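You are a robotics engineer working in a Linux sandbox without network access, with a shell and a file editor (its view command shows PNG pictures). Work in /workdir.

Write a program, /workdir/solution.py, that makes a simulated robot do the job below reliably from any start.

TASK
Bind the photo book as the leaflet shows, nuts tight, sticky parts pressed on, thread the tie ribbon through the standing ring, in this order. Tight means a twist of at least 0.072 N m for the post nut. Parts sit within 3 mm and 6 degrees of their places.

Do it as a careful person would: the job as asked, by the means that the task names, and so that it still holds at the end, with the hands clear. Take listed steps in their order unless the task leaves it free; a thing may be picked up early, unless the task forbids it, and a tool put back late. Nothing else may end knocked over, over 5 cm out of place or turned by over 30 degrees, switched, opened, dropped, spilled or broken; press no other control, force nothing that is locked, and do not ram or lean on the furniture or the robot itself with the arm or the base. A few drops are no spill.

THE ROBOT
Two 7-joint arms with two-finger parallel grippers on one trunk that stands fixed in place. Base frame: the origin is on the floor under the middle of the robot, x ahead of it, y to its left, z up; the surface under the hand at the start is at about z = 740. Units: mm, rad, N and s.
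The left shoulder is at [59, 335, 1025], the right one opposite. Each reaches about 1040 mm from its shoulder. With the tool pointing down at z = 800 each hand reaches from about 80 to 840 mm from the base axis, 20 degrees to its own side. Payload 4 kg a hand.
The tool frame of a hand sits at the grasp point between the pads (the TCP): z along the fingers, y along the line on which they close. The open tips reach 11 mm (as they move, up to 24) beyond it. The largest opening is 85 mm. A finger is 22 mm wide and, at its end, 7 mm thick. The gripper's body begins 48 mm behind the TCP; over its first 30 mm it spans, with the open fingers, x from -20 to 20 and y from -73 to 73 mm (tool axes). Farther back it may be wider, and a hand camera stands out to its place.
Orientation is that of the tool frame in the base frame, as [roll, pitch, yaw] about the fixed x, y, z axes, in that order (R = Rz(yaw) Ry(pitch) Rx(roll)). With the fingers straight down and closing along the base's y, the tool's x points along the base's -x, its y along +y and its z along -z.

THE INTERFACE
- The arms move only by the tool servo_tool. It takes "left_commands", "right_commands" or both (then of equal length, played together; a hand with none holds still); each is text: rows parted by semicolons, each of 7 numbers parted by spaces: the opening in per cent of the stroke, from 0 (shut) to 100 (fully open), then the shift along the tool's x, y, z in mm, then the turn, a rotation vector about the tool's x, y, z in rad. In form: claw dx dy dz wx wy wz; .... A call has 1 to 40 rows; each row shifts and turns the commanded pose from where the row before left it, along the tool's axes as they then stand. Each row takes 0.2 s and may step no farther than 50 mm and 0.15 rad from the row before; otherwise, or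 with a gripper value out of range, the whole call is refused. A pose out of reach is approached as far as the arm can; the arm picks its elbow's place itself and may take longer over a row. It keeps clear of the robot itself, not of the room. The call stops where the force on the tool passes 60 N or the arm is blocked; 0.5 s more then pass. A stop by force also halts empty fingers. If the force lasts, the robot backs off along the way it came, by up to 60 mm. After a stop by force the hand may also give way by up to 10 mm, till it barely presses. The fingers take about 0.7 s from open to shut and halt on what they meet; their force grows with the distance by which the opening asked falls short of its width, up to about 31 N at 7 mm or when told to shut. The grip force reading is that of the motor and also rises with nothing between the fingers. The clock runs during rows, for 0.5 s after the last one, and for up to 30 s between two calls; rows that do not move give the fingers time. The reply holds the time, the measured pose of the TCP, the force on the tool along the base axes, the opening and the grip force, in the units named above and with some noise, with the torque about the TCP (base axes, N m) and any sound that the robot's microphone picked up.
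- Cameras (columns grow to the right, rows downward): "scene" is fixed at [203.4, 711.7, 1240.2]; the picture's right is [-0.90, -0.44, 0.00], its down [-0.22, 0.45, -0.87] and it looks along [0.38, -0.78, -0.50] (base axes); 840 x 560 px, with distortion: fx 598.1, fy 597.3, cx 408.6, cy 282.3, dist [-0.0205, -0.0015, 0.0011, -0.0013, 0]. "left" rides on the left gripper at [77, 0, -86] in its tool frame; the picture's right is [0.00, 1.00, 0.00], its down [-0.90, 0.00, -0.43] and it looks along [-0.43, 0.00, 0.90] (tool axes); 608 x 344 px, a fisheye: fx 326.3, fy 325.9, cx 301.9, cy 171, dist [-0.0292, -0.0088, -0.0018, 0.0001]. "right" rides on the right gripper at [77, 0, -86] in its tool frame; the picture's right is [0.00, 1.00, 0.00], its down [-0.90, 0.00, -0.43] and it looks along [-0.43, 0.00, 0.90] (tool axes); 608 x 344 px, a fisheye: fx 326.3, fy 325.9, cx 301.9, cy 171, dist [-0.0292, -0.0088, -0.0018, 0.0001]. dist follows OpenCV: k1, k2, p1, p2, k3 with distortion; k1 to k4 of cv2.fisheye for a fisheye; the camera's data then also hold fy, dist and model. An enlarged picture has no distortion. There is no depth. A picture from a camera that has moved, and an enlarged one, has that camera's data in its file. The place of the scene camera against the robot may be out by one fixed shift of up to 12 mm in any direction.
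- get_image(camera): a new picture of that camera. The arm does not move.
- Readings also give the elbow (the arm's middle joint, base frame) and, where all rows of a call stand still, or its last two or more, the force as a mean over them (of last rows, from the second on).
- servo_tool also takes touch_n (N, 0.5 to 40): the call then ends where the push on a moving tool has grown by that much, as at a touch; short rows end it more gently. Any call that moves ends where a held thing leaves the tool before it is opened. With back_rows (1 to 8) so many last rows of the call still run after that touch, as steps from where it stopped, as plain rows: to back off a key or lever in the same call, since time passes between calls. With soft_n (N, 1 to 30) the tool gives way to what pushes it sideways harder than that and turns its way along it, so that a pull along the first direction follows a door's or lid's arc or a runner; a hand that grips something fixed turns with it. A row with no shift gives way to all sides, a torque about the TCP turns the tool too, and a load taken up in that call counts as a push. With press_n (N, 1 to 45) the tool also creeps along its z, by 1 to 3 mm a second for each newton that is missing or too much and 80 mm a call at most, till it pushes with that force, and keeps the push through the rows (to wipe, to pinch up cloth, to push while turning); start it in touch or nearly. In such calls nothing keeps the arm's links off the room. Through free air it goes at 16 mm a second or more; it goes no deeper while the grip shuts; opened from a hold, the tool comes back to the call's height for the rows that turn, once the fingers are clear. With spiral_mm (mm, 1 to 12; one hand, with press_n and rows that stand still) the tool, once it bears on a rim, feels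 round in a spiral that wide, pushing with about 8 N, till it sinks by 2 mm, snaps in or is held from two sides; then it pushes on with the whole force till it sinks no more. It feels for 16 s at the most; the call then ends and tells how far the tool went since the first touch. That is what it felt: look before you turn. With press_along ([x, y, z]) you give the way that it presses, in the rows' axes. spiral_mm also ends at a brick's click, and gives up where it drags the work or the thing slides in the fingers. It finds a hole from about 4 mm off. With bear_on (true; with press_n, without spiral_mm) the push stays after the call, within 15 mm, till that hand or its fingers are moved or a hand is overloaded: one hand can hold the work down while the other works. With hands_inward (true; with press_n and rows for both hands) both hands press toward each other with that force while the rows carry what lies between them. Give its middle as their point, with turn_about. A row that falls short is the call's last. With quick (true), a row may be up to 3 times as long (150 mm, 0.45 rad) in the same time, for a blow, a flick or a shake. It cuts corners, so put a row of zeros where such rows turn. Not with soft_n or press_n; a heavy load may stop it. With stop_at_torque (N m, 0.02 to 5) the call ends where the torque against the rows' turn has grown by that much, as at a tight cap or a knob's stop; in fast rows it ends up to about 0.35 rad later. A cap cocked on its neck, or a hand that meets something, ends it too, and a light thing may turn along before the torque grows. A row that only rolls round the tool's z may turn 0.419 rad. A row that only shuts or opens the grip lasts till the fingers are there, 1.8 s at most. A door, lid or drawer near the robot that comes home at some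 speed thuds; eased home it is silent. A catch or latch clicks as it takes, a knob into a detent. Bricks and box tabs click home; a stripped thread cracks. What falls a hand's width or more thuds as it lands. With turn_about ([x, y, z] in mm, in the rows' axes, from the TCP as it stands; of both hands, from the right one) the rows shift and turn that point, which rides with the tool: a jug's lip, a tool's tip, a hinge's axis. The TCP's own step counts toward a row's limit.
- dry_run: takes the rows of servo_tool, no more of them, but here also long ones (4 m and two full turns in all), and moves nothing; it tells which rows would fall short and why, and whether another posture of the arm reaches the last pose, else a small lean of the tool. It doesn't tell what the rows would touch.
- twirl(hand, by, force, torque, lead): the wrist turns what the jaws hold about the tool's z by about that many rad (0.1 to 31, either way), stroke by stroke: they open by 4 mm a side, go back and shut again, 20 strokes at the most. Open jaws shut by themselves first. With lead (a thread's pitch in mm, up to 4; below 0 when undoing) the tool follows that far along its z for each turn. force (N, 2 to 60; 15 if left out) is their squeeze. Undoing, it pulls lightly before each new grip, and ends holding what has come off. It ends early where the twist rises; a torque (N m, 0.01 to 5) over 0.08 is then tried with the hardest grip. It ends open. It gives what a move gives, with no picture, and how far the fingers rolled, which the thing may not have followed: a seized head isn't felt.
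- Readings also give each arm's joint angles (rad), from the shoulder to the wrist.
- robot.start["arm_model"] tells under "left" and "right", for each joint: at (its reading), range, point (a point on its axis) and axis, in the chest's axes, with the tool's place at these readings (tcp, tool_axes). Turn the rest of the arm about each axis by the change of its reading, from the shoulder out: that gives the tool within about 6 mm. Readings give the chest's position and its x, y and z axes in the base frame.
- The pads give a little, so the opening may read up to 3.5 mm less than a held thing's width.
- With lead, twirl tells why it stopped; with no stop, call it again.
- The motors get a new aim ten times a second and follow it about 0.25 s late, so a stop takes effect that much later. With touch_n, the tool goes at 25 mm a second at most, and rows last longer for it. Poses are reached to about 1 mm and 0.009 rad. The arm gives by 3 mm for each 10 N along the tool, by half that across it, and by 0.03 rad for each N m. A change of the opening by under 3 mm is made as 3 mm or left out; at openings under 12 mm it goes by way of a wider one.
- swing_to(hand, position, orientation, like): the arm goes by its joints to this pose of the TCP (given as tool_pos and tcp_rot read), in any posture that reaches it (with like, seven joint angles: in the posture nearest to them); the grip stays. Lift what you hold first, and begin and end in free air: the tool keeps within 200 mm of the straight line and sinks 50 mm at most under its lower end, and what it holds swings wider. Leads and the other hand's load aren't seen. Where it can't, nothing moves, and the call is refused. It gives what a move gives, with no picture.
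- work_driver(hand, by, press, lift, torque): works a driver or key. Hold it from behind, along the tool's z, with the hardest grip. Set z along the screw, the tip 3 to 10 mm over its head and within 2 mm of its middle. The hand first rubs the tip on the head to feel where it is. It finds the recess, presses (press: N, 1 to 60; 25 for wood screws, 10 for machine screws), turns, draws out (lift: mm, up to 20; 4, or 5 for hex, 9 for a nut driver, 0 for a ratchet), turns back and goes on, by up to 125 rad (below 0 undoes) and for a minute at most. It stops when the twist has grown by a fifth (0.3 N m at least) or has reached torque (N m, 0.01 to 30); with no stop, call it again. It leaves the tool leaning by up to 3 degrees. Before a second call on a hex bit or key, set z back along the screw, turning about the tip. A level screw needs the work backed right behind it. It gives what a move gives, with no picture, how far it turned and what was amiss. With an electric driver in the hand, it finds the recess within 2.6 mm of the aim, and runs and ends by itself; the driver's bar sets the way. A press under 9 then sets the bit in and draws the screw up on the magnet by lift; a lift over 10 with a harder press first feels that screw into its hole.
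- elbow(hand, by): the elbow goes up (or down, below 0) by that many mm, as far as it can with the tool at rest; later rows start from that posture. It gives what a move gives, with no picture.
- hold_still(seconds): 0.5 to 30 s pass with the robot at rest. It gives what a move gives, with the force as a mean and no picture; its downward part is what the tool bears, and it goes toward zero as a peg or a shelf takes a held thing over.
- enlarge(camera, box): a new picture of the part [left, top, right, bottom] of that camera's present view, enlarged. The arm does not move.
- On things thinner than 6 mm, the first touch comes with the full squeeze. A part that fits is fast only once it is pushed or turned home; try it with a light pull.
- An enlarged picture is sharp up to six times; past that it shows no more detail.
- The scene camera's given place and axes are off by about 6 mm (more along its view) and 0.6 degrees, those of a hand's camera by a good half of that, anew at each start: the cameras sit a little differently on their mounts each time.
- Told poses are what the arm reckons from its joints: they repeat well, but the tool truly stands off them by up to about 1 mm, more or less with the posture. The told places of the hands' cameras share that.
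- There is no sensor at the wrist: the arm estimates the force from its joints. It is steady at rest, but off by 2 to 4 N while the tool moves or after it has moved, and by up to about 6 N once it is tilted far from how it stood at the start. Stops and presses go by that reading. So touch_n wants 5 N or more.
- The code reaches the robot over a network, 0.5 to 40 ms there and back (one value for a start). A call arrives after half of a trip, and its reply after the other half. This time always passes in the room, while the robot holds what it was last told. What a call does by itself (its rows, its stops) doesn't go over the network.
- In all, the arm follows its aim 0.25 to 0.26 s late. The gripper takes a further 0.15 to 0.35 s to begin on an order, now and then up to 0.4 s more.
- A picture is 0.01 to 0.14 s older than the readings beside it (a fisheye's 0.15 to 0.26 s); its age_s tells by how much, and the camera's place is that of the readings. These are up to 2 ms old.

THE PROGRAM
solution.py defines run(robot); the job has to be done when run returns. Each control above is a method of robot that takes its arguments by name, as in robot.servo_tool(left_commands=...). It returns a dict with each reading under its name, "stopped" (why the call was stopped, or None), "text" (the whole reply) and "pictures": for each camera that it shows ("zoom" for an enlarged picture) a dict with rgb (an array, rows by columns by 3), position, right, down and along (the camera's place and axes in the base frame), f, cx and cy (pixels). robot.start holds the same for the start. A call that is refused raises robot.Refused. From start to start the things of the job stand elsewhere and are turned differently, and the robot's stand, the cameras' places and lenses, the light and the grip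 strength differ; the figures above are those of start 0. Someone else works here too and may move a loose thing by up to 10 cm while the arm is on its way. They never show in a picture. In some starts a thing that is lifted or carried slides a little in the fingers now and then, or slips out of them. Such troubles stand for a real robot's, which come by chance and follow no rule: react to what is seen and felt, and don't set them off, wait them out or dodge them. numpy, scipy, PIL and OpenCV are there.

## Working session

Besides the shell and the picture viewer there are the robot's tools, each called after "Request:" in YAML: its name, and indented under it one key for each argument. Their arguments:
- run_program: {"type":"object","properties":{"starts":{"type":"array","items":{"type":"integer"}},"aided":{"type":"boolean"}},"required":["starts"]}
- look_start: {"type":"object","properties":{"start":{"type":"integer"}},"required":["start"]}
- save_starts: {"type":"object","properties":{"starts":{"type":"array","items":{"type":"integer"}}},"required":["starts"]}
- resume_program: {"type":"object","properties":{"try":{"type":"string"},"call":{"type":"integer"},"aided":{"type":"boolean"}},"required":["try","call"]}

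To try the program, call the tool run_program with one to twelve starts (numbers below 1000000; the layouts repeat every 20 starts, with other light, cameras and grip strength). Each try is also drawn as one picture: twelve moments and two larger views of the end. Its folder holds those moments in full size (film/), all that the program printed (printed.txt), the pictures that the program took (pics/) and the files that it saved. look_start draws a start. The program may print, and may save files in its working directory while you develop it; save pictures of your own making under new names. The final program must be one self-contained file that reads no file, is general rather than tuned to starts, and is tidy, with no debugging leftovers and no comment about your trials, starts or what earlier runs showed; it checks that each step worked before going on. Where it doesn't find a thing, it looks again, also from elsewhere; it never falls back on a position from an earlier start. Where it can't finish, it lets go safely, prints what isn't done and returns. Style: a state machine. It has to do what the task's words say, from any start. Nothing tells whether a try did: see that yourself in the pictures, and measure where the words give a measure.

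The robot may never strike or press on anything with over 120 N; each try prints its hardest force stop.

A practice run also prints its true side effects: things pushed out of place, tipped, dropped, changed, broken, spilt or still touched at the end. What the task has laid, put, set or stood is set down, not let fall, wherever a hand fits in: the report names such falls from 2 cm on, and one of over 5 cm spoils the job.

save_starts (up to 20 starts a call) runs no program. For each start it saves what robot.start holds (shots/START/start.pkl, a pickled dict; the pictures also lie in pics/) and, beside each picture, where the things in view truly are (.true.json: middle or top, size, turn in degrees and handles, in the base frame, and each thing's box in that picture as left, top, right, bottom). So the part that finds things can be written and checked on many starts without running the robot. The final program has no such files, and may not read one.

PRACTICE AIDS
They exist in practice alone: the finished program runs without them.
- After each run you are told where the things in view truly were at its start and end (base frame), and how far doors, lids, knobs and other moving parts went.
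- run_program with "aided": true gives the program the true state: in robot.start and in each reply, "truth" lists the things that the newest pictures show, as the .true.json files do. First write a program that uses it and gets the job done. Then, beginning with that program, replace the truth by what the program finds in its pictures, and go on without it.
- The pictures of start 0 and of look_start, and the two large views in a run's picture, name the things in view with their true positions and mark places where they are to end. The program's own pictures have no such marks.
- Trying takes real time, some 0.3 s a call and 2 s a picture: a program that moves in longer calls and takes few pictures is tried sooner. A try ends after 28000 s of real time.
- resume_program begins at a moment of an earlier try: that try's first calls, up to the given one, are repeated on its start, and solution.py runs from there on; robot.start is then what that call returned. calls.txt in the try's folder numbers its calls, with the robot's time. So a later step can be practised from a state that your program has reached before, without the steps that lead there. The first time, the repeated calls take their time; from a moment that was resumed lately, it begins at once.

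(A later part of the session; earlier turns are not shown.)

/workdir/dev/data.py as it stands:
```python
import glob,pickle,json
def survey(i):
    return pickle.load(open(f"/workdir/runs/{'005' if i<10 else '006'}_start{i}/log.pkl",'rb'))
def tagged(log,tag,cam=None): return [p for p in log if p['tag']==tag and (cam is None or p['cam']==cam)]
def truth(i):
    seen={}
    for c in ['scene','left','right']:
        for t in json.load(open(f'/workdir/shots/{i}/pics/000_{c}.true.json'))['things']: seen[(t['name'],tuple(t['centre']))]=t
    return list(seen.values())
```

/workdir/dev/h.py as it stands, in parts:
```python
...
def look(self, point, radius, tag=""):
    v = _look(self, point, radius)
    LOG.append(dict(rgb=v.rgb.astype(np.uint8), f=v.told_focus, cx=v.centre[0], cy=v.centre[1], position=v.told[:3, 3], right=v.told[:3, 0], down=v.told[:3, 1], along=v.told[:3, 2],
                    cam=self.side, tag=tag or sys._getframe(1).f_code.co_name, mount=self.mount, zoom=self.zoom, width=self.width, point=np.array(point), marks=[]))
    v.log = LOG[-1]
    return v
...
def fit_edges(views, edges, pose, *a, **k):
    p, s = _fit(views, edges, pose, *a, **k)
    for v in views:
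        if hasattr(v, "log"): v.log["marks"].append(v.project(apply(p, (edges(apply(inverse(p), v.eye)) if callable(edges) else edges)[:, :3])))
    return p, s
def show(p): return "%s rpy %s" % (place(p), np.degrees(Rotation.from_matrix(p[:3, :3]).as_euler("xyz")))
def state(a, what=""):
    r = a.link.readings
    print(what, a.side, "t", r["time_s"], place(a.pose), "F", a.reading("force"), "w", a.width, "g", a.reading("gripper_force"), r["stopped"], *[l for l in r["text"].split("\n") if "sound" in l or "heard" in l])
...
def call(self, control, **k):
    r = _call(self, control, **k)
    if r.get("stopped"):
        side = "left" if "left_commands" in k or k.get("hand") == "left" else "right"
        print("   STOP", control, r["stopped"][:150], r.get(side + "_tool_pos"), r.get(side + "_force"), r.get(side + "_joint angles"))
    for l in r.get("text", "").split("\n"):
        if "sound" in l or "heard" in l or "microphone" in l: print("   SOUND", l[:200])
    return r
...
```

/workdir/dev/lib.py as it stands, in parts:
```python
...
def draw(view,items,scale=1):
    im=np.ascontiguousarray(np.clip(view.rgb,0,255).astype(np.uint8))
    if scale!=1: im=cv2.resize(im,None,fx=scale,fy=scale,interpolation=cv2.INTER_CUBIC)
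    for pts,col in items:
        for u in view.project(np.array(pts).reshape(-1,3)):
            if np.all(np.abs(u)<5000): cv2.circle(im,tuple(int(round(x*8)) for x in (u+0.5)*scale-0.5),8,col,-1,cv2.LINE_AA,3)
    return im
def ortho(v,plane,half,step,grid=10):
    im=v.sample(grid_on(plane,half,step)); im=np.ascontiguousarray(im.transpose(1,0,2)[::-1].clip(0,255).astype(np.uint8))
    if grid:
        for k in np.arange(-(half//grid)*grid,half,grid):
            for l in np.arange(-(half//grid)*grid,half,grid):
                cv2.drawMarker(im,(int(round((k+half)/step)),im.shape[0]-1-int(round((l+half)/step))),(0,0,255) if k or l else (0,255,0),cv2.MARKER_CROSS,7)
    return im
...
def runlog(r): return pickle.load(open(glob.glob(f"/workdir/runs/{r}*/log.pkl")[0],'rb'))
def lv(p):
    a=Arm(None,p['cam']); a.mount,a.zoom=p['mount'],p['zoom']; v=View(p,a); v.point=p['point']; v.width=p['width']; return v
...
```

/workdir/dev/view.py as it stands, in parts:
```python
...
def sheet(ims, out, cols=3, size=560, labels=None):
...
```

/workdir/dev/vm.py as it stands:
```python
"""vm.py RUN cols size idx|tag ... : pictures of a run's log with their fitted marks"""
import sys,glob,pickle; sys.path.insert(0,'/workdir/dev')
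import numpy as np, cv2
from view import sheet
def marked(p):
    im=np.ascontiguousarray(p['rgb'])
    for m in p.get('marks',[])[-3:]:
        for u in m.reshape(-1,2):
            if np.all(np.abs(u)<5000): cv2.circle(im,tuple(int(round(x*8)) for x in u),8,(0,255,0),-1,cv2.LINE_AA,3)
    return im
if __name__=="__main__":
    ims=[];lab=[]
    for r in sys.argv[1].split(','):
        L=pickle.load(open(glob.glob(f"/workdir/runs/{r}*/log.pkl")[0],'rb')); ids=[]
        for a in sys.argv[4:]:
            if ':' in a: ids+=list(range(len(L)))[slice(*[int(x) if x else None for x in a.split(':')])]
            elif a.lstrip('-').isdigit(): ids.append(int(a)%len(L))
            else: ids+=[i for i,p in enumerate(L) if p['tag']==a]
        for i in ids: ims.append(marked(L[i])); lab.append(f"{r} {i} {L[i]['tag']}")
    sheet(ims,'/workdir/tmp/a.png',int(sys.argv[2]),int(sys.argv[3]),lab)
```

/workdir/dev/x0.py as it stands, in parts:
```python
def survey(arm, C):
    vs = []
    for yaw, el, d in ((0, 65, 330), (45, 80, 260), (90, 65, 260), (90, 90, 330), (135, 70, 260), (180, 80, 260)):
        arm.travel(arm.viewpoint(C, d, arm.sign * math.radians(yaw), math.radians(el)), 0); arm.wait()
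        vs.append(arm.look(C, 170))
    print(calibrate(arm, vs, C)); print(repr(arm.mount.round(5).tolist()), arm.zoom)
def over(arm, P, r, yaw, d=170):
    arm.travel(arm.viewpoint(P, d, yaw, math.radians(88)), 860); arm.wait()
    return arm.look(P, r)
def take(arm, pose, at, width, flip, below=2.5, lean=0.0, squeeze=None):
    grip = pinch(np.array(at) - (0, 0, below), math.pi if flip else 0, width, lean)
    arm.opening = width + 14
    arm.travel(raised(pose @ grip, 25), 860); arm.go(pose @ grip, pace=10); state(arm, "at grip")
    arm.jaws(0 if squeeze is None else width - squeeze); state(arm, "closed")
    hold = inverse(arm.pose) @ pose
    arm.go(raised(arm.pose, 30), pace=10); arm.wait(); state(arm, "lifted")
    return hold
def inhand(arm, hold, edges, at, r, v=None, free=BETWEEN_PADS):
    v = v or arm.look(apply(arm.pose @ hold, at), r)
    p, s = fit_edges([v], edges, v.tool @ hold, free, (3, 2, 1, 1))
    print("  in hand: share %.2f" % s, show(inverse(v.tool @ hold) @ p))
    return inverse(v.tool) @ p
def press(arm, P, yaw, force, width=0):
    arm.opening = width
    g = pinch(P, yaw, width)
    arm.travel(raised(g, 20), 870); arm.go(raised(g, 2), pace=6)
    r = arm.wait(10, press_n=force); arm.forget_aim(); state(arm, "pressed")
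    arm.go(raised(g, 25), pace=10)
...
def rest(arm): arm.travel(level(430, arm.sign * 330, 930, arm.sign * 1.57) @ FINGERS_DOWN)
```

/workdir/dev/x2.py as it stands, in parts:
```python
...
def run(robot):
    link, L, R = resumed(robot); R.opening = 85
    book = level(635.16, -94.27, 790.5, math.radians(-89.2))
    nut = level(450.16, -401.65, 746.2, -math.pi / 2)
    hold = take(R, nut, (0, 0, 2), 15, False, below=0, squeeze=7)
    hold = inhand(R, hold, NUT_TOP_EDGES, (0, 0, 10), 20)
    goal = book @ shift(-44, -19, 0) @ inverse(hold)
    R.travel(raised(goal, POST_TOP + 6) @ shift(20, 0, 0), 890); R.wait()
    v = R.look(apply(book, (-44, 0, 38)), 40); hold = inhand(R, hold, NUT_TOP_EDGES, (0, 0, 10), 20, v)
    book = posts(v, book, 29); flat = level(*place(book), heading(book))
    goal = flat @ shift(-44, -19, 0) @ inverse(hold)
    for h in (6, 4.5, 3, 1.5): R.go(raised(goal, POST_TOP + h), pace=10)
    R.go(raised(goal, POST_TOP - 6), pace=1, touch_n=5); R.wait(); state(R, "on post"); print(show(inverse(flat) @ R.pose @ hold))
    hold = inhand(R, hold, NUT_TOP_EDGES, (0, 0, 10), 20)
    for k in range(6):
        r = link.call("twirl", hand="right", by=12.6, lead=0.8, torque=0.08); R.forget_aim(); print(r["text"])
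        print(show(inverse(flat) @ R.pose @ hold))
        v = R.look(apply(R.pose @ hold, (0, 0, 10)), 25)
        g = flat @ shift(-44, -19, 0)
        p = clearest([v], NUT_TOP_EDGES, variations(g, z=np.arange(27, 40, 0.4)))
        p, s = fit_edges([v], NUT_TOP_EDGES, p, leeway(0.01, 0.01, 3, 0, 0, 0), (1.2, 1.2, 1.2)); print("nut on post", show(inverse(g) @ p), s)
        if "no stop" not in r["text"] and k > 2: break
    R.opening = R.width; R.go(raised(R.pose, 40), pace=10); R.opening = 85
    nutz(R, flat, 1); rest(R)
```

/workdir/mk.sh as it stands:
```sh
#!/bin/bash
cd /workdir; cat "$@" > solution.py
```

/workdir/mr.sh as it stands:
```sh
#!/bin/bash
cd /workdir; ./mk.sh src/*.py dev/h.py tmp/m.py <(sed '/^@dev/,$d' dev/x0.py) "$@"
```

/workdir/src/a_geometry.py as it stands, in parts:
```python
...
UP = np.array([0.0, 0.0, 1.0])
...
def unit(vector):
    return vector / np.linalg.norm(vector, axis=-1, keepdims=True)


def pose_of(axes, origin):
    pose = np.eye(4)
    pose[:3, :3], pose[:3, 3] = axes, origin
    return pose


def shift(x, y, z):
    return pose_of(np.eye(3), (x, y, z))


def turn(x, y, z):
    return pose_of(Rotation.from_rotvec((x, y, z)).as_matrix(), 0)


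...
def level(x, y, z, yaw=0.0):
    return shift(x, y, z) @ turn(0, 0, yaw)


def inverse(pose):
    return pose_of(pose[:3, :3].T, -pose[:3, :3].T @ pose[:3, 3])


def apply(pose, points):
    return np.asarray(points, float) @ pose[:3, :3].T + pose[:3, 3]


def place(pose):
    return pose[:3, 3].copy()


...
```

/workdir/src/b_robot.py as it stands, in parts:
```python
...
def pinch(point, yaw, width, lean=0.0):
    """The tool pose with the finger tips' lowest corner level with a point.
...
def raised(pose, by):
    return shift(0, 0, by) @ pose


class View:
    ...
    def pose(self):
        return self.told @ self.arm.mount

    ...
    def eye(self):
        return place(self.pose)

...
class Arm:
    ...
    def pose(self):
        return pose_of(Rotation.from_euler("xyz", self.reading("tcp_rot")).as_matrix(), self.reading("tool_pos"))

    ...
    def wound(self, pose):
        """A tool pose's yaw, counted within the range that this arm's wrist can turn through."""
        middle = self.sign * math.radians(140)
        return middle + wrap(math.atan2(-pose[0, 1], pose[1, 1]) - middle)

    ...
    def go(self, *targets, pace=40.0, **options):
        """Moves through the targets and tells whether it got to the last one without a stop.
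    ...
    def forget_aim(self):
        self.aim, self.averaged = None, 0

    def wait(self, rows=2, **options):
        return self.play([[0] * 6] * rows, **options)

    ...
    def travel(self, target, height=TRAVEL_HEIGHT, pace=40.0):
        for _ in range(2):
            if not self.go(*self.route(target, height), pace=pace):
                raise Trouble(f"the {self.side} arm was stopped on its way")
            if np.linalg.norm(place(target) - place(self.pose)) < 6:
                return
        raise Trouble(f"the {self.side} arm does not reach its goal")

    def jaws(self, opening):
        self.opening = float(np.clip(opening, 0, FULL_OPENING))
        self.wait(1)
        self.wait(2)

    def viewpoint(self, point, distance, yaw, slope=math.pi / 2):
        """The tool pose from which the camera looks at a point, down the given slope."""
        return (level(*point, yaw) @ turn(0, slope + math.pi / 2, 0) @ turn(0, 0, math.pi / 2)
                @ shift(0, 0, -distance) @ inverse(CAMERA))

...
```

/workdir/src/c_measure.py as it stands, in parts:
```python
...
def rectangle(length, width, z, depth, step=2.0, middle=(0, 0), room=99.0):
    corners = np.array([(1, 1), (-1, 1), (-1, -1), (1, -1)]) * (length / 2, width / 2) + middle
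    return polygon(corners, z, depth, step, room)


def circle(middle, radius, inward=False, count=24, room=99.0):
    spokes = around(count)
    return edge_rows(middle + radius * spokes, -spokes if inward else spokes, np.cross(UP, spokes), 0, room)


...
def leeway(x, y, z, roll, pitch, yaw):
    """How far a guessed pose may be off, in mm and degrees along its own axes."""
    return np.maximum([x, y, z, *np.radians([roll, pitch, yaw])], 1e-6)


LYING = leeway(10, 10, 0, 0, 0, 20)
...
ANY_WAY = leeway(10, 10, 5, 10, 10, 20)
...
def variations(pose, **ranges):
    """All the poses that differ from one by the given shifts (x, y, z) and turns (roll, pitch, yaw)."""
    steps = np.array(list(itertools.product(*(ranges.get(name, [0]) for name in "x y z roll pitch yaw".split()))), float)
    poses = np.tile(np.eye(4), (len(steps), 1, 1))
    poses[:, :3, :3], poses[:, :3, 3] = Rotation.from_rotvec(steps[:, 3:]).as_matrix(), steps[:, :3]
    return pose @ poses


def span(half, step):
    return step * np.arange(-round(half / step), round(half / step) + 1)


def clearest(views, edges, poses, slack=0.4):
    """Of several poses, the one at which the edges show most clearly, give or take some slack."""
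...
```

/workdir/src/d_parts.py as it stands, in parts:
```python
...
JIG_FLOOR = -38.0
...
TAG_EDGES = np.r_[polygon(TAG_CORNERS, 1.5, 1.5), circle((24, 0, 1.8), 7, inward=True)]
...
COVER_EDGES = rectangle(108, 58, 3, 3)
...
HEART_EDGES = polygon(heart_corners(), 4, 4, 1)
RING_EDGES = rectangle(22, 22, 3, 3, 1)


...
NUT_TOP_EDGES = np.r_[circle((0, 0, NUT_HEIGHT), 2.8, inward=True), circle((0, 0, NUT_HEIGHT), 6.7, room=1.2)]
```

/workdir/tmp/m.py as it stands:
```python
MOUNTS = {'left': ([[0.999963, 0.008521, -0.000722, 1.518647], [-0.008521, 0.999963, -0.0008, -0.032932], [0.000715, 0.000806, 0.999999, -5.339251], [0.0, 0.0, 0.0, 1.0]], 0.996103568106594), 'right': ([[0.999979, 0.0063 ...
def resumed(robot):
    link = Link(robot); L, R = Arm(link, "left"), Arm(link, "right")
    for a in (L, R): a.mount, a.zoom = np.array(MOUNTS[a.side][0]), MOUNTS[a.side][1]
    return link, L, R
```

View /workdir/tmp/a.png

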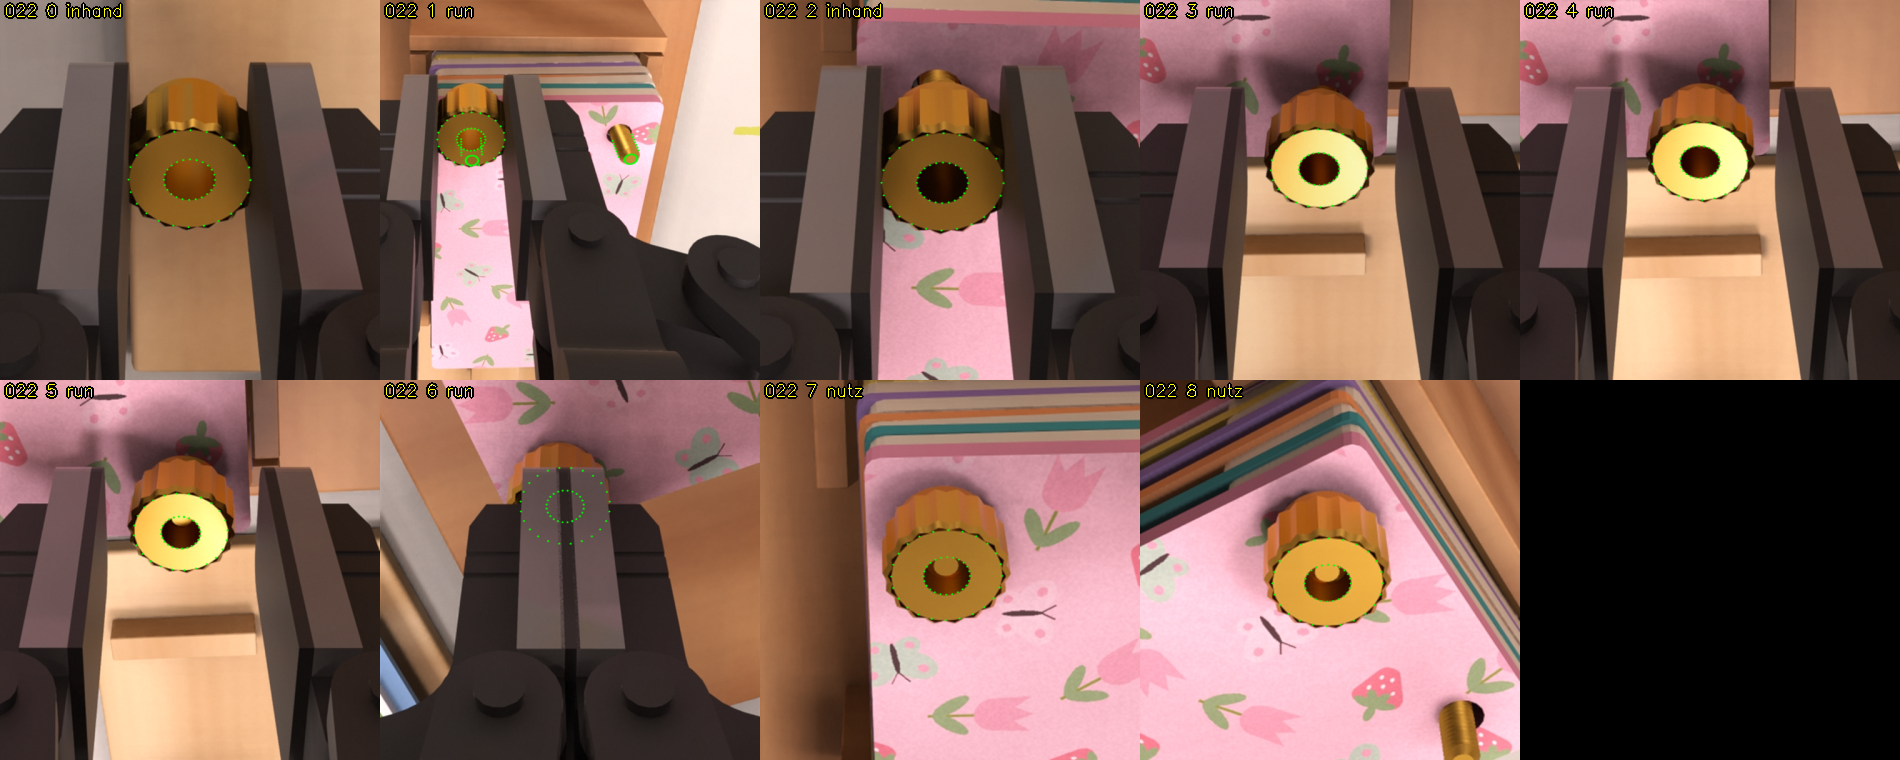

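```bash
cd /workdir; python - <<'E'
s=open('dev/x2.py').read()
a=s.index("    for k in range(6):"); b=s.index("    R.opening = R.width; R.go")
s=s[:a]+'''    g = flat @ shift(-44, -19, 0)
    for k in range(9):
        r = link.call("twirl", hand="right", by=7.5 if k < 5 else 5, lead=0.8, torque=0.1); R.forget_aim(); t = r["text"].split("\\n"); print([l for l in t if not l.startswith(("left", "chest", "right_joint", "right_elbow"))])
        v = R.look(apply(R.pose @ hold, (0, 0, 10)), 25)
        p = clearest([v], NUT_TOP_EDGES, variations(g, z=np.arange(27, 40, 0.4)))
        p, s = fit_edges([v], NUT_TOP_EDGES, p, leeway(0.01, 0.01, 3, 0, 0, 0), (1.2, 1.2, 1.2)); print("nut on post", show(inverse(g) @ p), s)
        if r["fingers rolled"] < (7.4 if k < 5 else 4.9): break
        R.opening = 23
        R.go(pinch(place(p) + 1.0 * UP, R.wound(R.pose), 15), pace=2)
'''+s[b:]
open('dev/x2.py','w').write(s)
E
./mr.sh dev/x2.py
```

```text
(no output)
```

Request:
resume_program:
  try: "017_start5"
  call: 417

```text
start 5: the program ran to its end; ended at 859 s after 51 calls; force stops 0; side effects: none; picture: runs/023_start5/film.png
truly, at the start (base frame, mm): green cover tag middle [552.0, -437.0, 755.0], turned -90.0 degrees; back cover middle [552.0, -282.0, 773.0], turned -90.0 degrees; blue photo page middle [540.0, 82.0, 756.0], turned -92.0 degrees; spacer strip middle [635.0, -254.0, 755.0], turned -90.0 degrees; yellow photo page middle [622.0, 213.0, 756.0], turned -89.0 degrees; spacer strip middle [635.0, -302.0, 755.0], turned -90.0 degrees; purple photo page middle [457.0, 82.0, 756.0], turned -88.0 degrees; spacer strip middle [635.0, -350.0, 755.0], turned -90.0 degrees; orange photo page middle [623.0, 83.0, 756.0], turned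 -91.0 degrees; spacer strip middle [635.0, -398.0, 755.0], turned -90.0 degrees; teal photo page middle [456.0, 212.0, 756.0], turned -89.0 degrees; spacer strip middle [635.0, -446.0, 755.0], turned -90.0 degrees; front cover middle [539.0, 212.0, 755.0], turned -90.0 degrees; white cover tag middle [469.0, -265.0, 755.0], turned -90.0 degrees; heart sticker middle [470.0, -342.0, 756.0], turned -90.0 degrees; standing ring middle [471.0, -311.0, 760.0], turned 2.0 degrees
truly, at the end (base frame, mm): green cover tag middle [636.0, -140.0, 789.0], turned -90.0 degrees; back cover middle [636.0, -95.0, 809.0], turned -90.0 degrees; blue photo page middle [538.0, 82.0, 756.0], turned -89.0 degrees; spacer strip middle [636.0, -51.0, 794.0], turned -90.0 degrees; yellow photo page middle [636.0, -94.0, 798.0], turned -90.0 degrees; spacer strip middle [635.0, -50.0, 799.0], turned -89.0 degrees; purple photo page middle [635.0, -94.0, 803.0], turned -89.0 degrees; spacer strip middle [636.0, -50.0, 804.0], turned -89.0 degrees; orange photo page middle [635.0, -95.0, 808.0], turned -90.0 degrees; spacer strip middle [636.0, -51.0, 809.0], turned -89.0 degrees; teal photo page middle [635.0, -95.0, 813.0], turned -90.0 degrees; spacer strip middle [636.0, -51.0, 814.0], turned -90.0 degrees; front cover middle [638.0, -95.0, 817.0], turned -87.0 degrees; white cover tag middle [469.0, -265.0, 755.0], turned -90.0 degrees; heart sticker middle [470.0, -342.0, 756.0], turned -90.0 degrees; standing ring middle [471.0, -311.0, 760.0], turned 1.0 degrees
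```

```bash
cd /workdir; tail -n +9 runs/023_start5/out.txt
```

```text
  in hand: share 0.94 [0.06 0.06 0.02] rpy [-0.01 -0.32  0.  ]
['time_s: 596.5', 'right_tool_pos: [615.5, -49.6, 851.2]', 'right_tcp_rot: [3.137, 0.009, 0.375]', 'right_force: [1.4, 0.3, 0.6]', 'right_mean force: [1.11, 0.28, 0.81]', 'right_torque: [-0.05, 0.48, -0.01]', 'right_gripper_width: 22.4', 'right_gripper_force: 0.0', 'fingers rolled: 7.505', 'strokes: 4']
nut on post [ 0.    0.   34.42] rpy [-0.  0. -0.] 1.0
['time_s: 631.2', 'right_tool_pos: [616.1, -49.5, 849.9]', 'right_tcp_rot: [3.14, -0.007, -0.843]', 'right_force: [0.2, 1.4, -0.1]', 'right_mean force: [0.18, 1.39, -0.12]', 'right_torque: [-0.47, 0.1, 0.13]', 'right_gripper_width: 22.4', 'right_gripper_force: 0.1', 'fingers rolled: 7.505', 'strokes: 4']
nut on post [-0.    0.   33.82] rpy [-0. -0.  0.] 0.875
['time_s: 666.0', 'right_tool_pos: [617.5, -50.0, 849.2]', 'right_tcp_rot: [3.14, -0.002, -2.065]', 'right_force: [0.1, 1.6, 0.5]', 'right_mean force: [0.03, 1.67, 0.47]', 'right_torque: [-0.41, -0.07, -0.04]', 'right_gripper_width: 22.4', 'right_gripper_force: 0.0', 'fingers rolled: 7.505', 'strokes: 4']
nut on post [ 0.    0.   33.63] rpy [-0.  0. -0.] 0.2916666666666667
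['time_s: 709.0', 'right_tool_pos: [616.3, -50.6, 848.9]', 'right_tcp_rot: [-3.129, -0.009, -0.138]', 'right_force: [0.0, -0.9, 0.9]', 'right_mean force: [0.03, -0.72, 0.68]', 'right_torque: [-0.13, -0.07, 0.01]', 'right_gripper_width: 22.4', 'right_gripper_force: 0.1', 'fingers rolled: 7.505', 'strokes: 4']
nut on post [ 0.  -0.  31.6] rpy [-0.  0. -0.] 1.0
['time_s: 743.7', 'right_tool_pos: [616.2, -50.8, 846.1]', 'right_tcp_rot: [3.138, -0.005, -1.349]', 'right_force: [0.5, 0.8, 1.1]', 'right_mean force: [0.71, 0.71, 1.18]', 'right_torque: [-0.35, 0.08, -0.02]', 'right_gripper_width: 22.4', 'right_gripper_force: 0.0', 'fingers rolled: 7.505', 'strokes: 4']
nut on post [ 0.   -0.   29.77] rpy [0. 0. 0.] 0.9375
['time_s: 775.3', 'right_tool_pos: [616.2, -51.3, 844.7]', 'right_tcp_rot: [3.141, -0.007, -0.056]', 'right_force: [0.7, 1.8, -0.8]', 'right_mean force: [0.82, 1.76, -0.71]', 'right_torque: [-0.41, 0.1, -0.03]', 'right_gripper_width: 22.4', 'right_gripper_force: 0.0', 'fingers rolled: 4.992', 'strokes: 3']
nut on post [ 0.   -0.   30.08] rpy [0. 0. 0.] 0.3125
['time_s: 797.1', 'right_tool_pos: [615.3, -51.0, 845.9]', 'right_tcp_rot: [-3.133, 0.007, -1.906]', 'right_force: [0.7, 0.3, 0.4]', 'right_mean force: [0.87, 0.28, 0.35]', 'right_torque: [-0.18, 0.14, 0.04]', 'right_gripper_width: 22.4', 'right_gripper_force: 0.2', 'fingers rolled: 4.992', 'strokes: 3']
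nut on post [ 0.    0.   28.79] rpy [-0.  0. -0.] 0.3958333333333333
['time_s: 827.8', 'right_tool_pos: [615.5, -50.6, 845.1]', 'right_tcp_rot: [-3.138, 0.005, -0.616]', 'right_force: [0.5, 0.8, 0.7]', 'right_mean force: [0.62, 0.96, 0.73]', 'right_torque: [-0.31, 0.01, -0.01]', 'right_gripper_width: 22.4', 'right_gripper_force: 0.0', 'fingers rolled: 4.992', 'strokes: 3']
nut on post [ 0.   -0.   28.43] rpy [0. 0. 0.] 0.6875
   STOP twirl the twist at the wrist rose to the torque asked for [616.7, -51.2, 843.8] [-0.9, -1.1, 2.0] [0.661, 0.946, 0.461, 1.075, -0.403, 1.206, -2.253]
['time_s: 843.5', 'right_tool_pos: [616.7, -51.2, 843.8]', 'right_tcp_rot: [3.136, 0.002, -2.026]', 'right_force: [-0.9, -1.1, 2.0]', 'right_mean force: [-1.01, -1.06, 1.87]', 'right_torque: [-0.07, -0.1, 0.11]', 'right_gripper_width: 22.4', 'right_gripper_force: 0.0', 'fingers rolled: 1.169', 'strokes: 3', 'stopped: the twist at the wrist rose to the torque asked for']
nut on post [ 0.    0.   28.01] rpy [-0.  0. -0.] 0.5833333333333334
nut on post [ 0.53 -0.09 27.77] rpy [0.16 0.35 0.  ] 0.9895833333333334
```

```bash
cd /workdir
tail -2 runs/023_start5/calls.txt; cat > tmp/t.py <<'E'
exec(open('/workdir/dev/lib.py').read())
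L=runlog('008'); S=survey(5)
sheet([L[6]['rgb'],tagged(S,'ribbon')[0]['rgb'],tagged(S,'leaflet')[0]['rgb']]+[p['rgb'] for p in tagged(S,'leaf4')[1:]],'/workdir/tmp/a.png',3,600)
vs=[lv(p) for p in runlog('021')[4:8]]
E2=np.r_[RING_EDGES]
g=level(471,-311,752)@turn(math.radians(28),0,0)
p=clearest(vs,E2,variations(g,x=span(3,1),y=span(5,1),z=span(4,1),roll=span(.15,.05)))
p,s=fit_edges(vs,E2,p,ANY_WAY,(2,1.2,1.2)); print(show(p),s, p.round(4).tolist())
sheet([ortho(vs[1],p@turn(math.pi/2,0,0)@shift(0,10,-1.25),16,0.05,2),ortho(vs[3],p@shift(0,0,3),16,0.05,2),draw(vs[0],[(apply(p,E2[:,:3]),(0,255,0))])],'/workdir/tmp/b.png',3,640)
E
python tmp/t.py
```

```text
467 856.2 s enlarge
468 859.2 s servo_tool
[ 471.14 -304.53  752.11] rpy [32.15  2.2   1.97] 0.6045454545454545 [[0.9987, -0.0086, 0.0507, 471.1384], [0.0343, 0.8469, -0.5307, -304.5279], [-0.0384, 0.5317, 0.846, 752.1066], [0.0, 0.0, 0.0, 1.0]]
```

View /workdir/tmp/a.png

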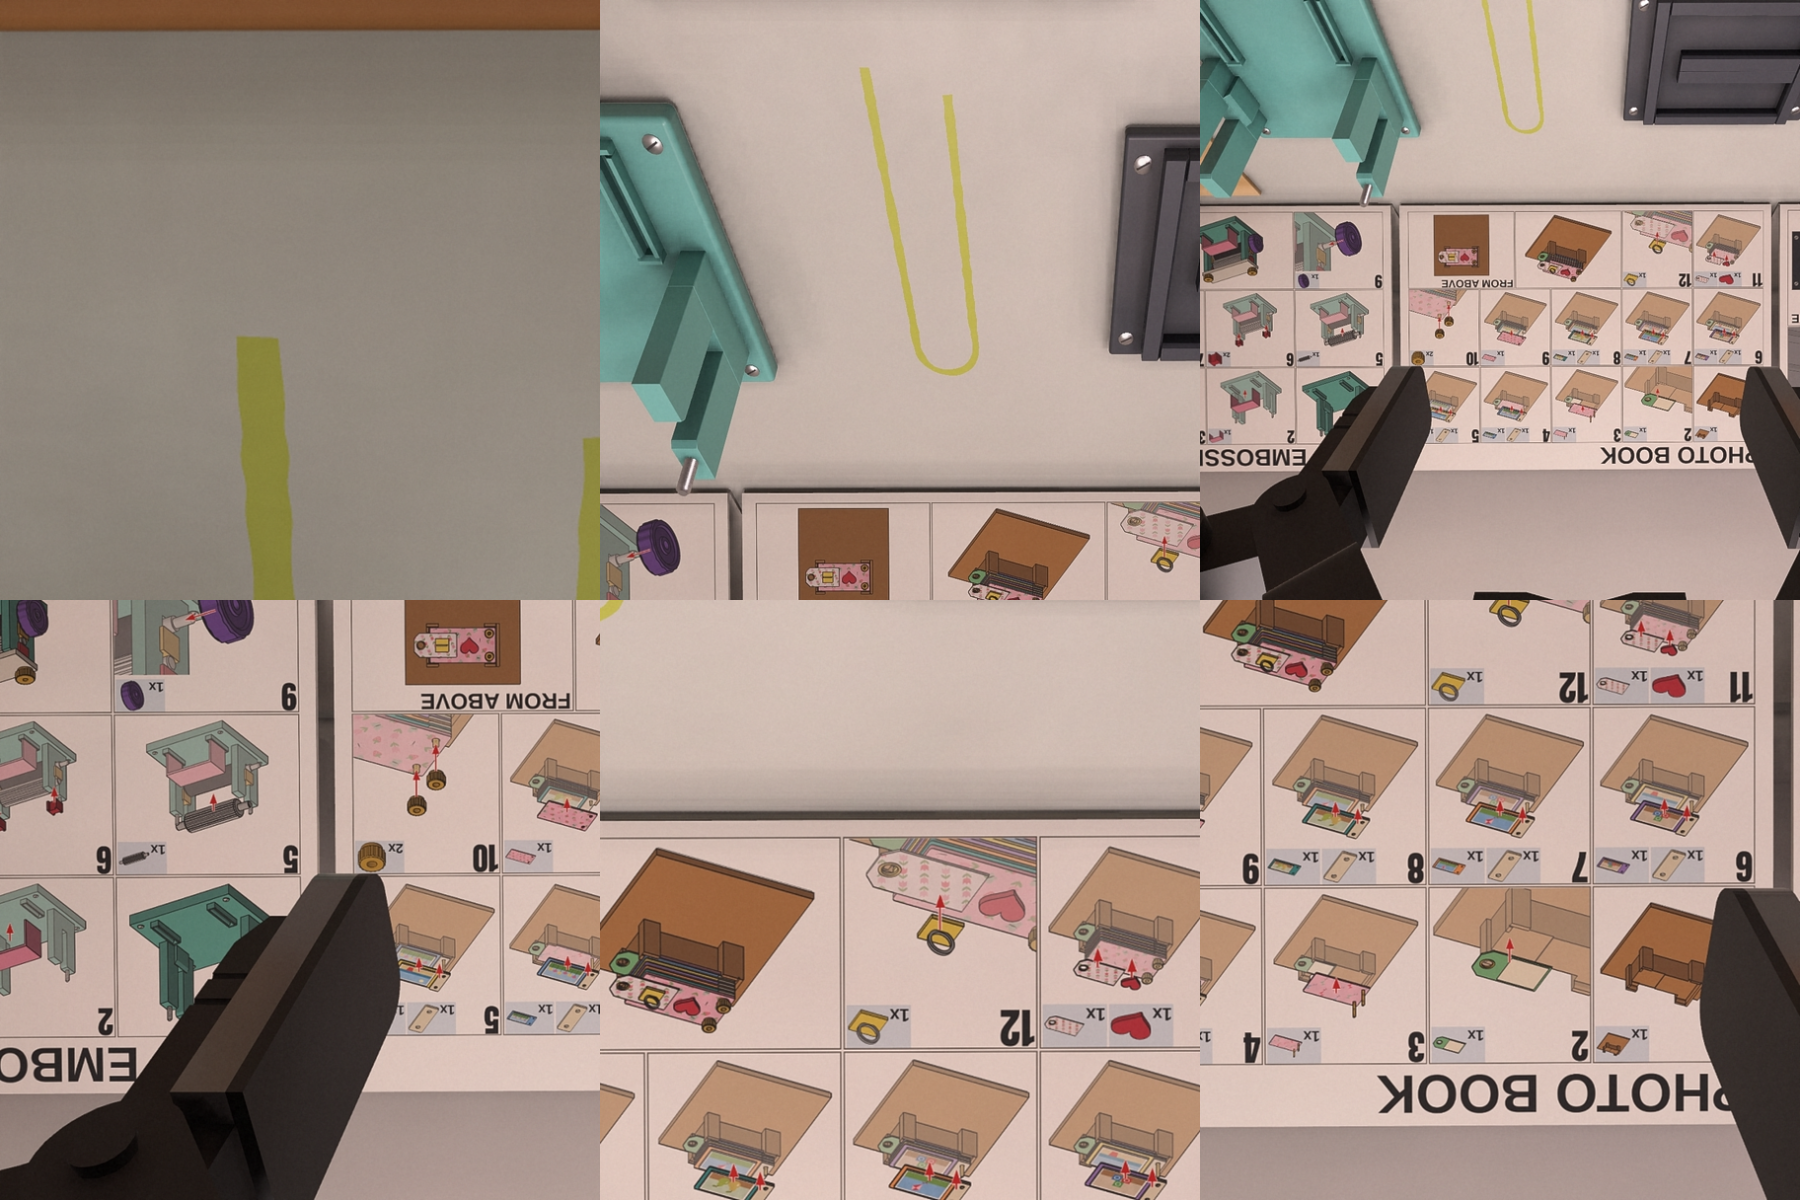

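View /workdir/tmp/b.png

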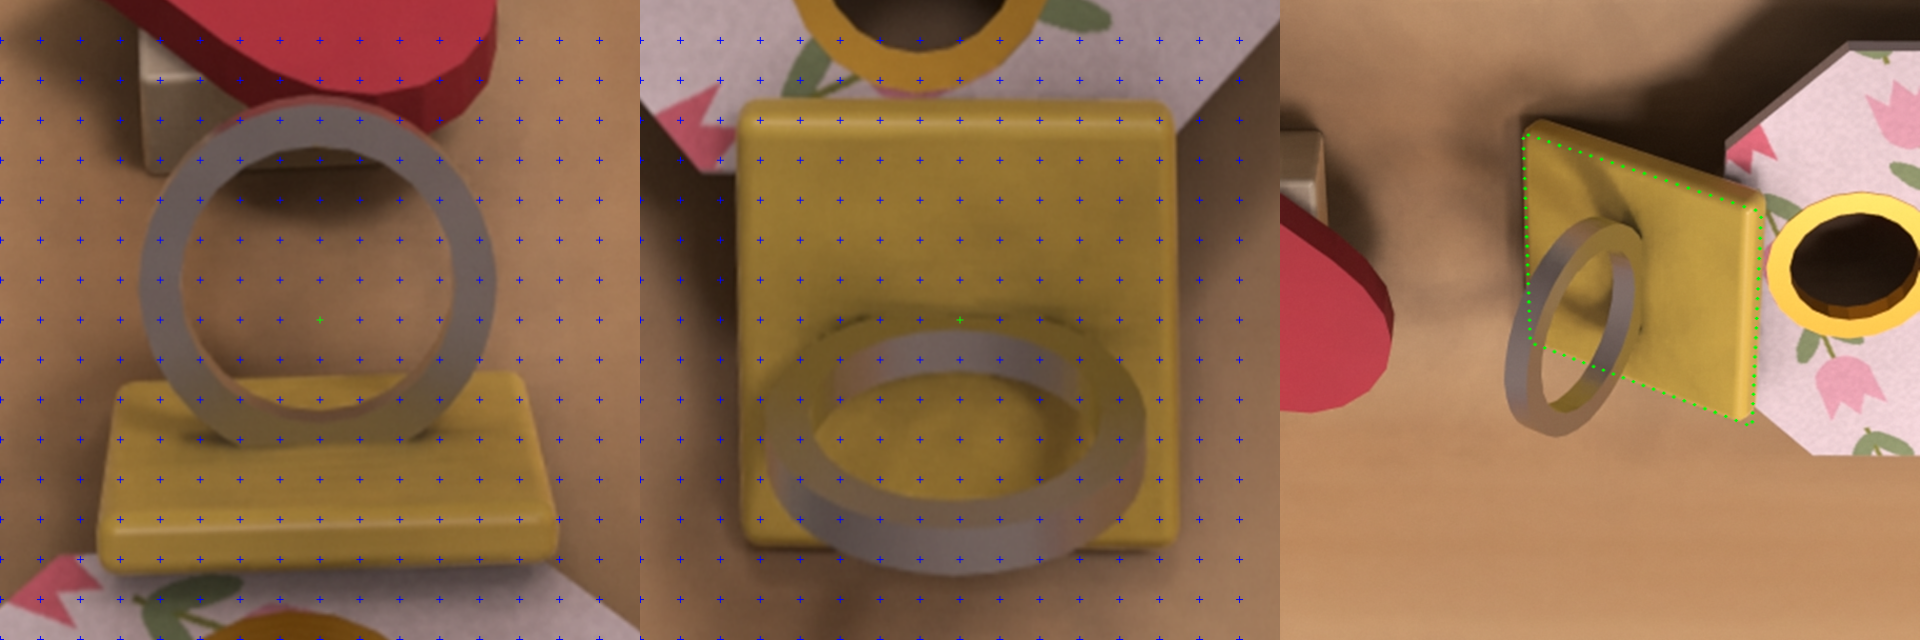

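```bash
cd /workdir; python - <<'E'
s=open('src/d_parts.py').read()
s=s.replace("RING_EDGES = rectangle(22, 22, 3, 3, 1)\n","""HOOP = shift(0, 0, 12) @ turn(math.pi / 2, 0, 0)


def moved(edges, pose):
    return np.c_[apply(pose, edges[:, :3]), edges[:, 3:6] @ pose[:3, :3].T, edges[:, 6:9] @ pose[:3, :3].T, edges[:, 9:]]


def ring_edges(eye):
    \"\"\"The outline of the ring's base and the rims of the hoop's face that is turned toward an eye.\"\"\"
    face = HOOP @ shift(0, 0, -1.25 * np.sign(eye[1]))
    rims = moved(np.r_[circle((0, 0, 0), 7, inward=True, room=1.3), circle((0, 0, 0), 9, room=1.3)], face)
    base = rectangle(22, 22, 2.5, 2.5, 1.5)
    return np.r_[base, rims[rims[:, 2] > 4]] if abs(unit(eye)[1]) > 0.25 else base


""")
open('src/d_parts.py','w').write(s)
E
cat > dev/x2.py <<'E'
def two(R, P, r, yaws=(-90, -20), sl=58):
    vs = []
    for yaw in yaws:
        R.travel(R.viewpoint(P, 170, math.radians(yaw), math.radians(sl)), 900); R.wait(); vs.append(R.look(P, r))
    return vs
@dev
def run(robot):
    link, L, R = resumed(robot); R.opening = 85
    book = level(635.6, -94.3, 790, math.radians(-89.5))
    ring = np.array([[0.9987, -0.0086, 0.0507, 471.1384], [0.0343, 0.8469, -0.5307, -304.5279], [-0.0384, 0.5317, 0.846, 752.1066], [0.0, 0.0, 0.0, 1.0]])
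    ring = pose_of(Rotation.from_matrix(ring[:3, :3]).as_matrix(), place(ring))
    grip = ring @ pinch((0, 0, 6), 0, 2.5); R.opening = 16
    R.travel(grip @ shift(0, 0, -35), 880); R.go(grip, pace=8); state(R, "at"); R.jaws(0); state(R, "shut"); R.look(place(ring), 25)
    hold = inverse(grip) @ ring
    R.go(raised(R.pose, 30), pace=8); state(R, "lifted")
    park = book @ shift(40, -100, JIG_FLOOR)
    R.travel(raised(park, 15) @ inverse(hold), 880); R.wait(); hold = inhand(R, hold, ring_edges, (0, 0, 5), 25, free=leeway(2, .3, 2, .3, 8, .3))
    R.go(raised(park, 1) @ inverse(hold), pace=3); state(R, "park"); R.jaws(16); R.go(raised(R.pose, 30), pace=8); R.opening = 85
    v = over(R, apply(book, (0, 0, 28)), 70, -math.pi / 2)
    cover, s = fit_edges([v], COVER_EDGES, book @ shift(0, 0, 25.5), leeway(3, 3, 2, 1, 2, 3)); print("front", show(inverse(book) @ cover), s)
    R.opening = 72; g = book @ pinch((25, 0, 11), 0, 58); R.travel(raised(g, 35), 880); R.go(g, pace=8); R.jaws(54); state(R, "square"); R.jaws(72); R.go(raised(g, 35), pace=8)
    v = over(R, apply(book, (0, 0, 28)), 70, -math.pi / 2)
    cover, s = fit_edges([v], COVER_EDGES, book @ shift(0, 0, 25.5), leeway(3, 3, 2, 1, 2, 3)); print("front", show(inverse(book) @ cover), s)
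    top = cover @ shift(0, 0, 3)
    g = level(470, -342, 754, -math.pi / 2); v = over(R, place(g), 30, -math.pi / 2)
    p, s = fit_edges([v], HEART_EDGES, g); print("heart", show(p), s)
    hold = take(R, p, (0, 0, 0.8), 26, False, below=0, squeeze=4); hold = inhand(R, hold, HEART_EDGES, (0, 0, 4), 25)
    goal = top @ shift(-11, 0, 0) @ inverse(hold)
    R.travel(raised(goal, 15), 890); R.go(raised(goal, 5), pace=5); R.go(raised(goal, -3), pace=1, touch_n=5); state(R, "down"); print(show(inverse(top) @ R.pose @ hold)); R.jaws(36); R.go(raised(R.pose, 25), pace=8)
    press(R, apply(top, (-11, 2, 4)), -math.pi / 2, 22); R.opening = 85
    g = level(469, -265, 754, -math.pi / 2); v = over(R, place(g), 45, -math.pi / 2)
    p, s = fit_edges([v], TAG_EDGES, g); print("tag", show(p), s)
    hold = take(R, p, (22, 0, 0), 40, False, below=2, squeeze=4); hold = inhand(R, hold, TAG_EDGES, (0, 0, 0), 45)
    goal = top @ shift(45, 0, 0) @ inverse(hold)
    R.travel(raised(goal, 15), 890); R.go(raised(goal, 5), pace=5); R.go(raised(goal, 0.3), pace=1); state(R, "down"); R.jaws(48); R.go(raised(R.pose, 25), pace=8)
    v = over(R, apply(top, (30, 0, 0)), 60, -math.pi / 2); p, s = fit_edges([v], TAG_EDGES, top @ shift(45, 0, 0)); print("tag", show(inverse(top) @ p), s)
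    press(R, apply(top, (32, 0, 1.5)), -math.pi / 2, 22); R.opening = 85
    vs = two(R, place(park), 25); p, s = fit_edges(vs, ring_edges, park, LYING, (3, 2, 1.2, 1.2)); print("ring", show(inverse(park) @ p), s)
    hold = take(R, p, (0, 0, 4), 2.5, False, below=0); hold = inhand(R, hold, ring_edges, (0, 0, 5), 25, free=leeway(2, .3, 2, .3, 8, .3))
    goal = top @ shift(34, 0, 1.5) @ inverse(hold)
    R.travel(raised(goal, 15), 890); R.go(raised(goal, 5), pace=5); R.go(raised(goal, 1), pace=2); R.wait(10, press_n=22); R.forget_aim(); state(R, "pressed"); R.jaws(16); R.go(raised(R.pose, 30), pace=8); R.opening = 85
    vs = two(R, apply(top, (20, 0, 5)), 50)
    for n, e, g in (("ring", ring_edges, shift(34, 0, 1.5)), ("tag", TAG_EDGES, shift(45, 0, 0)), ("heart", HEART_EDGES, shift(-11, 0, 0))):
        p, s = fit_edges(vs, e, top @ g, ANY_WAY, (3, 2, 1.2, 1.2)); print(n, show(inverse(top) @ p), s)
        if n == "ring": print(p.round(5).tolist())
    rest(R)
    P = apply(book, (0, 130, -50)); L.travel(L.viewpoint(P, 220, 0, math.radians(65)), 900); L.wait(); L.look(P, 100); rest(L)
E
./mr.sh dev/x2.py
```

```text
(no output)
```

Request:
resume_program:
  try: "023_start5"
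  call: 468

```text
start 5: the program ran to its end; ended at 865 s after 1 calls; force stops 0; side effects: none; picture: runs/024_start5/film.png
truly, at the start (base frame, mm): green cover tag middle [552.0, -437.0, 755.0], turned -90.0 degrees; back cover middle [552.0, -282.0, 773.0], turned -90.0 degrees; blue photo page middle [540.0, 82.0, 756.0], turned -92.0 degrees; spacer strip middle [635.0, -254.0, 755.0], turned -90.0 degrees; yellow photo page middle [622.0, 213.0, 756.0], turned -89.0 degrees; spacer strip middle [635.0, -302.0, 755.0], turned -90.0 degrees; purple photo page middle [457.0, 82.0, 756.0], turned -88.0 degrees; spacer strip middle [635.0, -350.0, 755.0], turned -90.0 degrees; orange photo page middle [623.0, 83.0, 756.0], turned -91.0 degrees; spacer strip middle [635.0, -398.0, 755.0], turned -90.0 degrees; teal photo page middle [456.0, 212.0, 756.0], turned -89.0 degrees; spacer strip middle [635.0, -446.0, 755.0], turned -90.0 degrees; front cover middle [539.0, 212.0, 755.0], turned -90.0 degrees; white cover tag middle [469.0, -265.0, 755.0], turned -90.0 degrees; heart sticker middle [470.0, -342.0, 756.0], turned -90.0 degrees; standing ring middle [471.0, -311.0, 760.0], turned 2.0 degrees
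truly, at the end (base frame, mm): green cover tag middle [636.0, -140.0, 789.0], turned -90.0 degrees; back cover middle [636.0, -94.0, 809.0], turned -90.0 degrees; blue photo page middle [538.0, 82.0, 756.0], turned -89.0 degrees; yellow photo page middle [635.0, -94.0, 798.0], turned -90.0 degrees; spacer strip middle [635.0, -50.0, 799.0], turned -89.0 degrees; purple photo page middle [635.0, -94.0, 803.0], turned -89.0 degrees; spacer strip middle [636.0, -50.0, 804.0], turned -90.0 degrees; orange photo page middle [635.0, -95.0, 808.0], turned -90.0 degrees; spacer strip middle [636.0, -51.0, 809.0], turned -89.0 degrees; teal photo page middle [635.0, -95.0, 813.0], turned -91.0 degrees; spacer strip middle [636.0, -51.0, 814.0], turned -90.0 degrees; front cover middle [634.0, -95.0, 817.0], turned -91.0 degrees; white cover tag middle [469.0, -265.0, 755.0], turned -90.0 degrees; heart sticker middle [470.0, -342.0, 756.0], turned -90.0 degrees; standing ring middle [471.0, -311.0, 760.0], turned 1.0 degrees; post nut middle [616.0, -50.0, 824.0], turned 101.0 degrees
```

```bash
cd /workdir; cat runs/024_start5/out.txt;  python dev/vm.py 024 5 380 0:
```

```text
   STOP servo_tool stopped in row 16 (right hand): the arm was blocked (upper arm on something outside); the commanded pose is now the measured one [477.9, -330.3, 861.2] [0.2, -1.0, 1.6] [-0.988, 0.977, -1.136, 1.759, 0.41, 0.965, 2.991]
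Traceback (most recent call last):
  File "solution.py", line 611, in run
    try: f(robot)
         ~^^^^^^^
  File "solution.py", line 698, in run
    R.travel(grip @ shift(0, 0, -35), 880); R.go(grip, pace=8); state(R, "at"); R.jaws(0); state(R, "shut"); R.look(place(ring), 25)
    ~~~~~~~~^^^^^^^^^^^^^^^^^^^^^^^^^^^^^^
  File "solution.py", line 272, in travel
    raise Trouble(f"the {self.side} arm was stopped on its way")
<run_path>.Trouble: the right arm was stopped on its wayTraceback (most recent call last):
  File "/workdir/dev/vm.py", line 20, in <module>
    sheet(ims,'/workdir/tmp/a.png',int(sys.argv[2]),int(sys.argv[3]),lab)
    ~~~~~^^^^^^^^^^^^^^^^^^^^^^^^^^^^^^^^^^^^^^^^^^^^^^^^^^^^^^^^^^^^^^^^
  File "/workdir/dev/view.py", line 5, in sheet
    hs=max(int(size*im.shape[0]/im.shape[1]) for im in ims)
ValueError: max() iterable argument is empty
```

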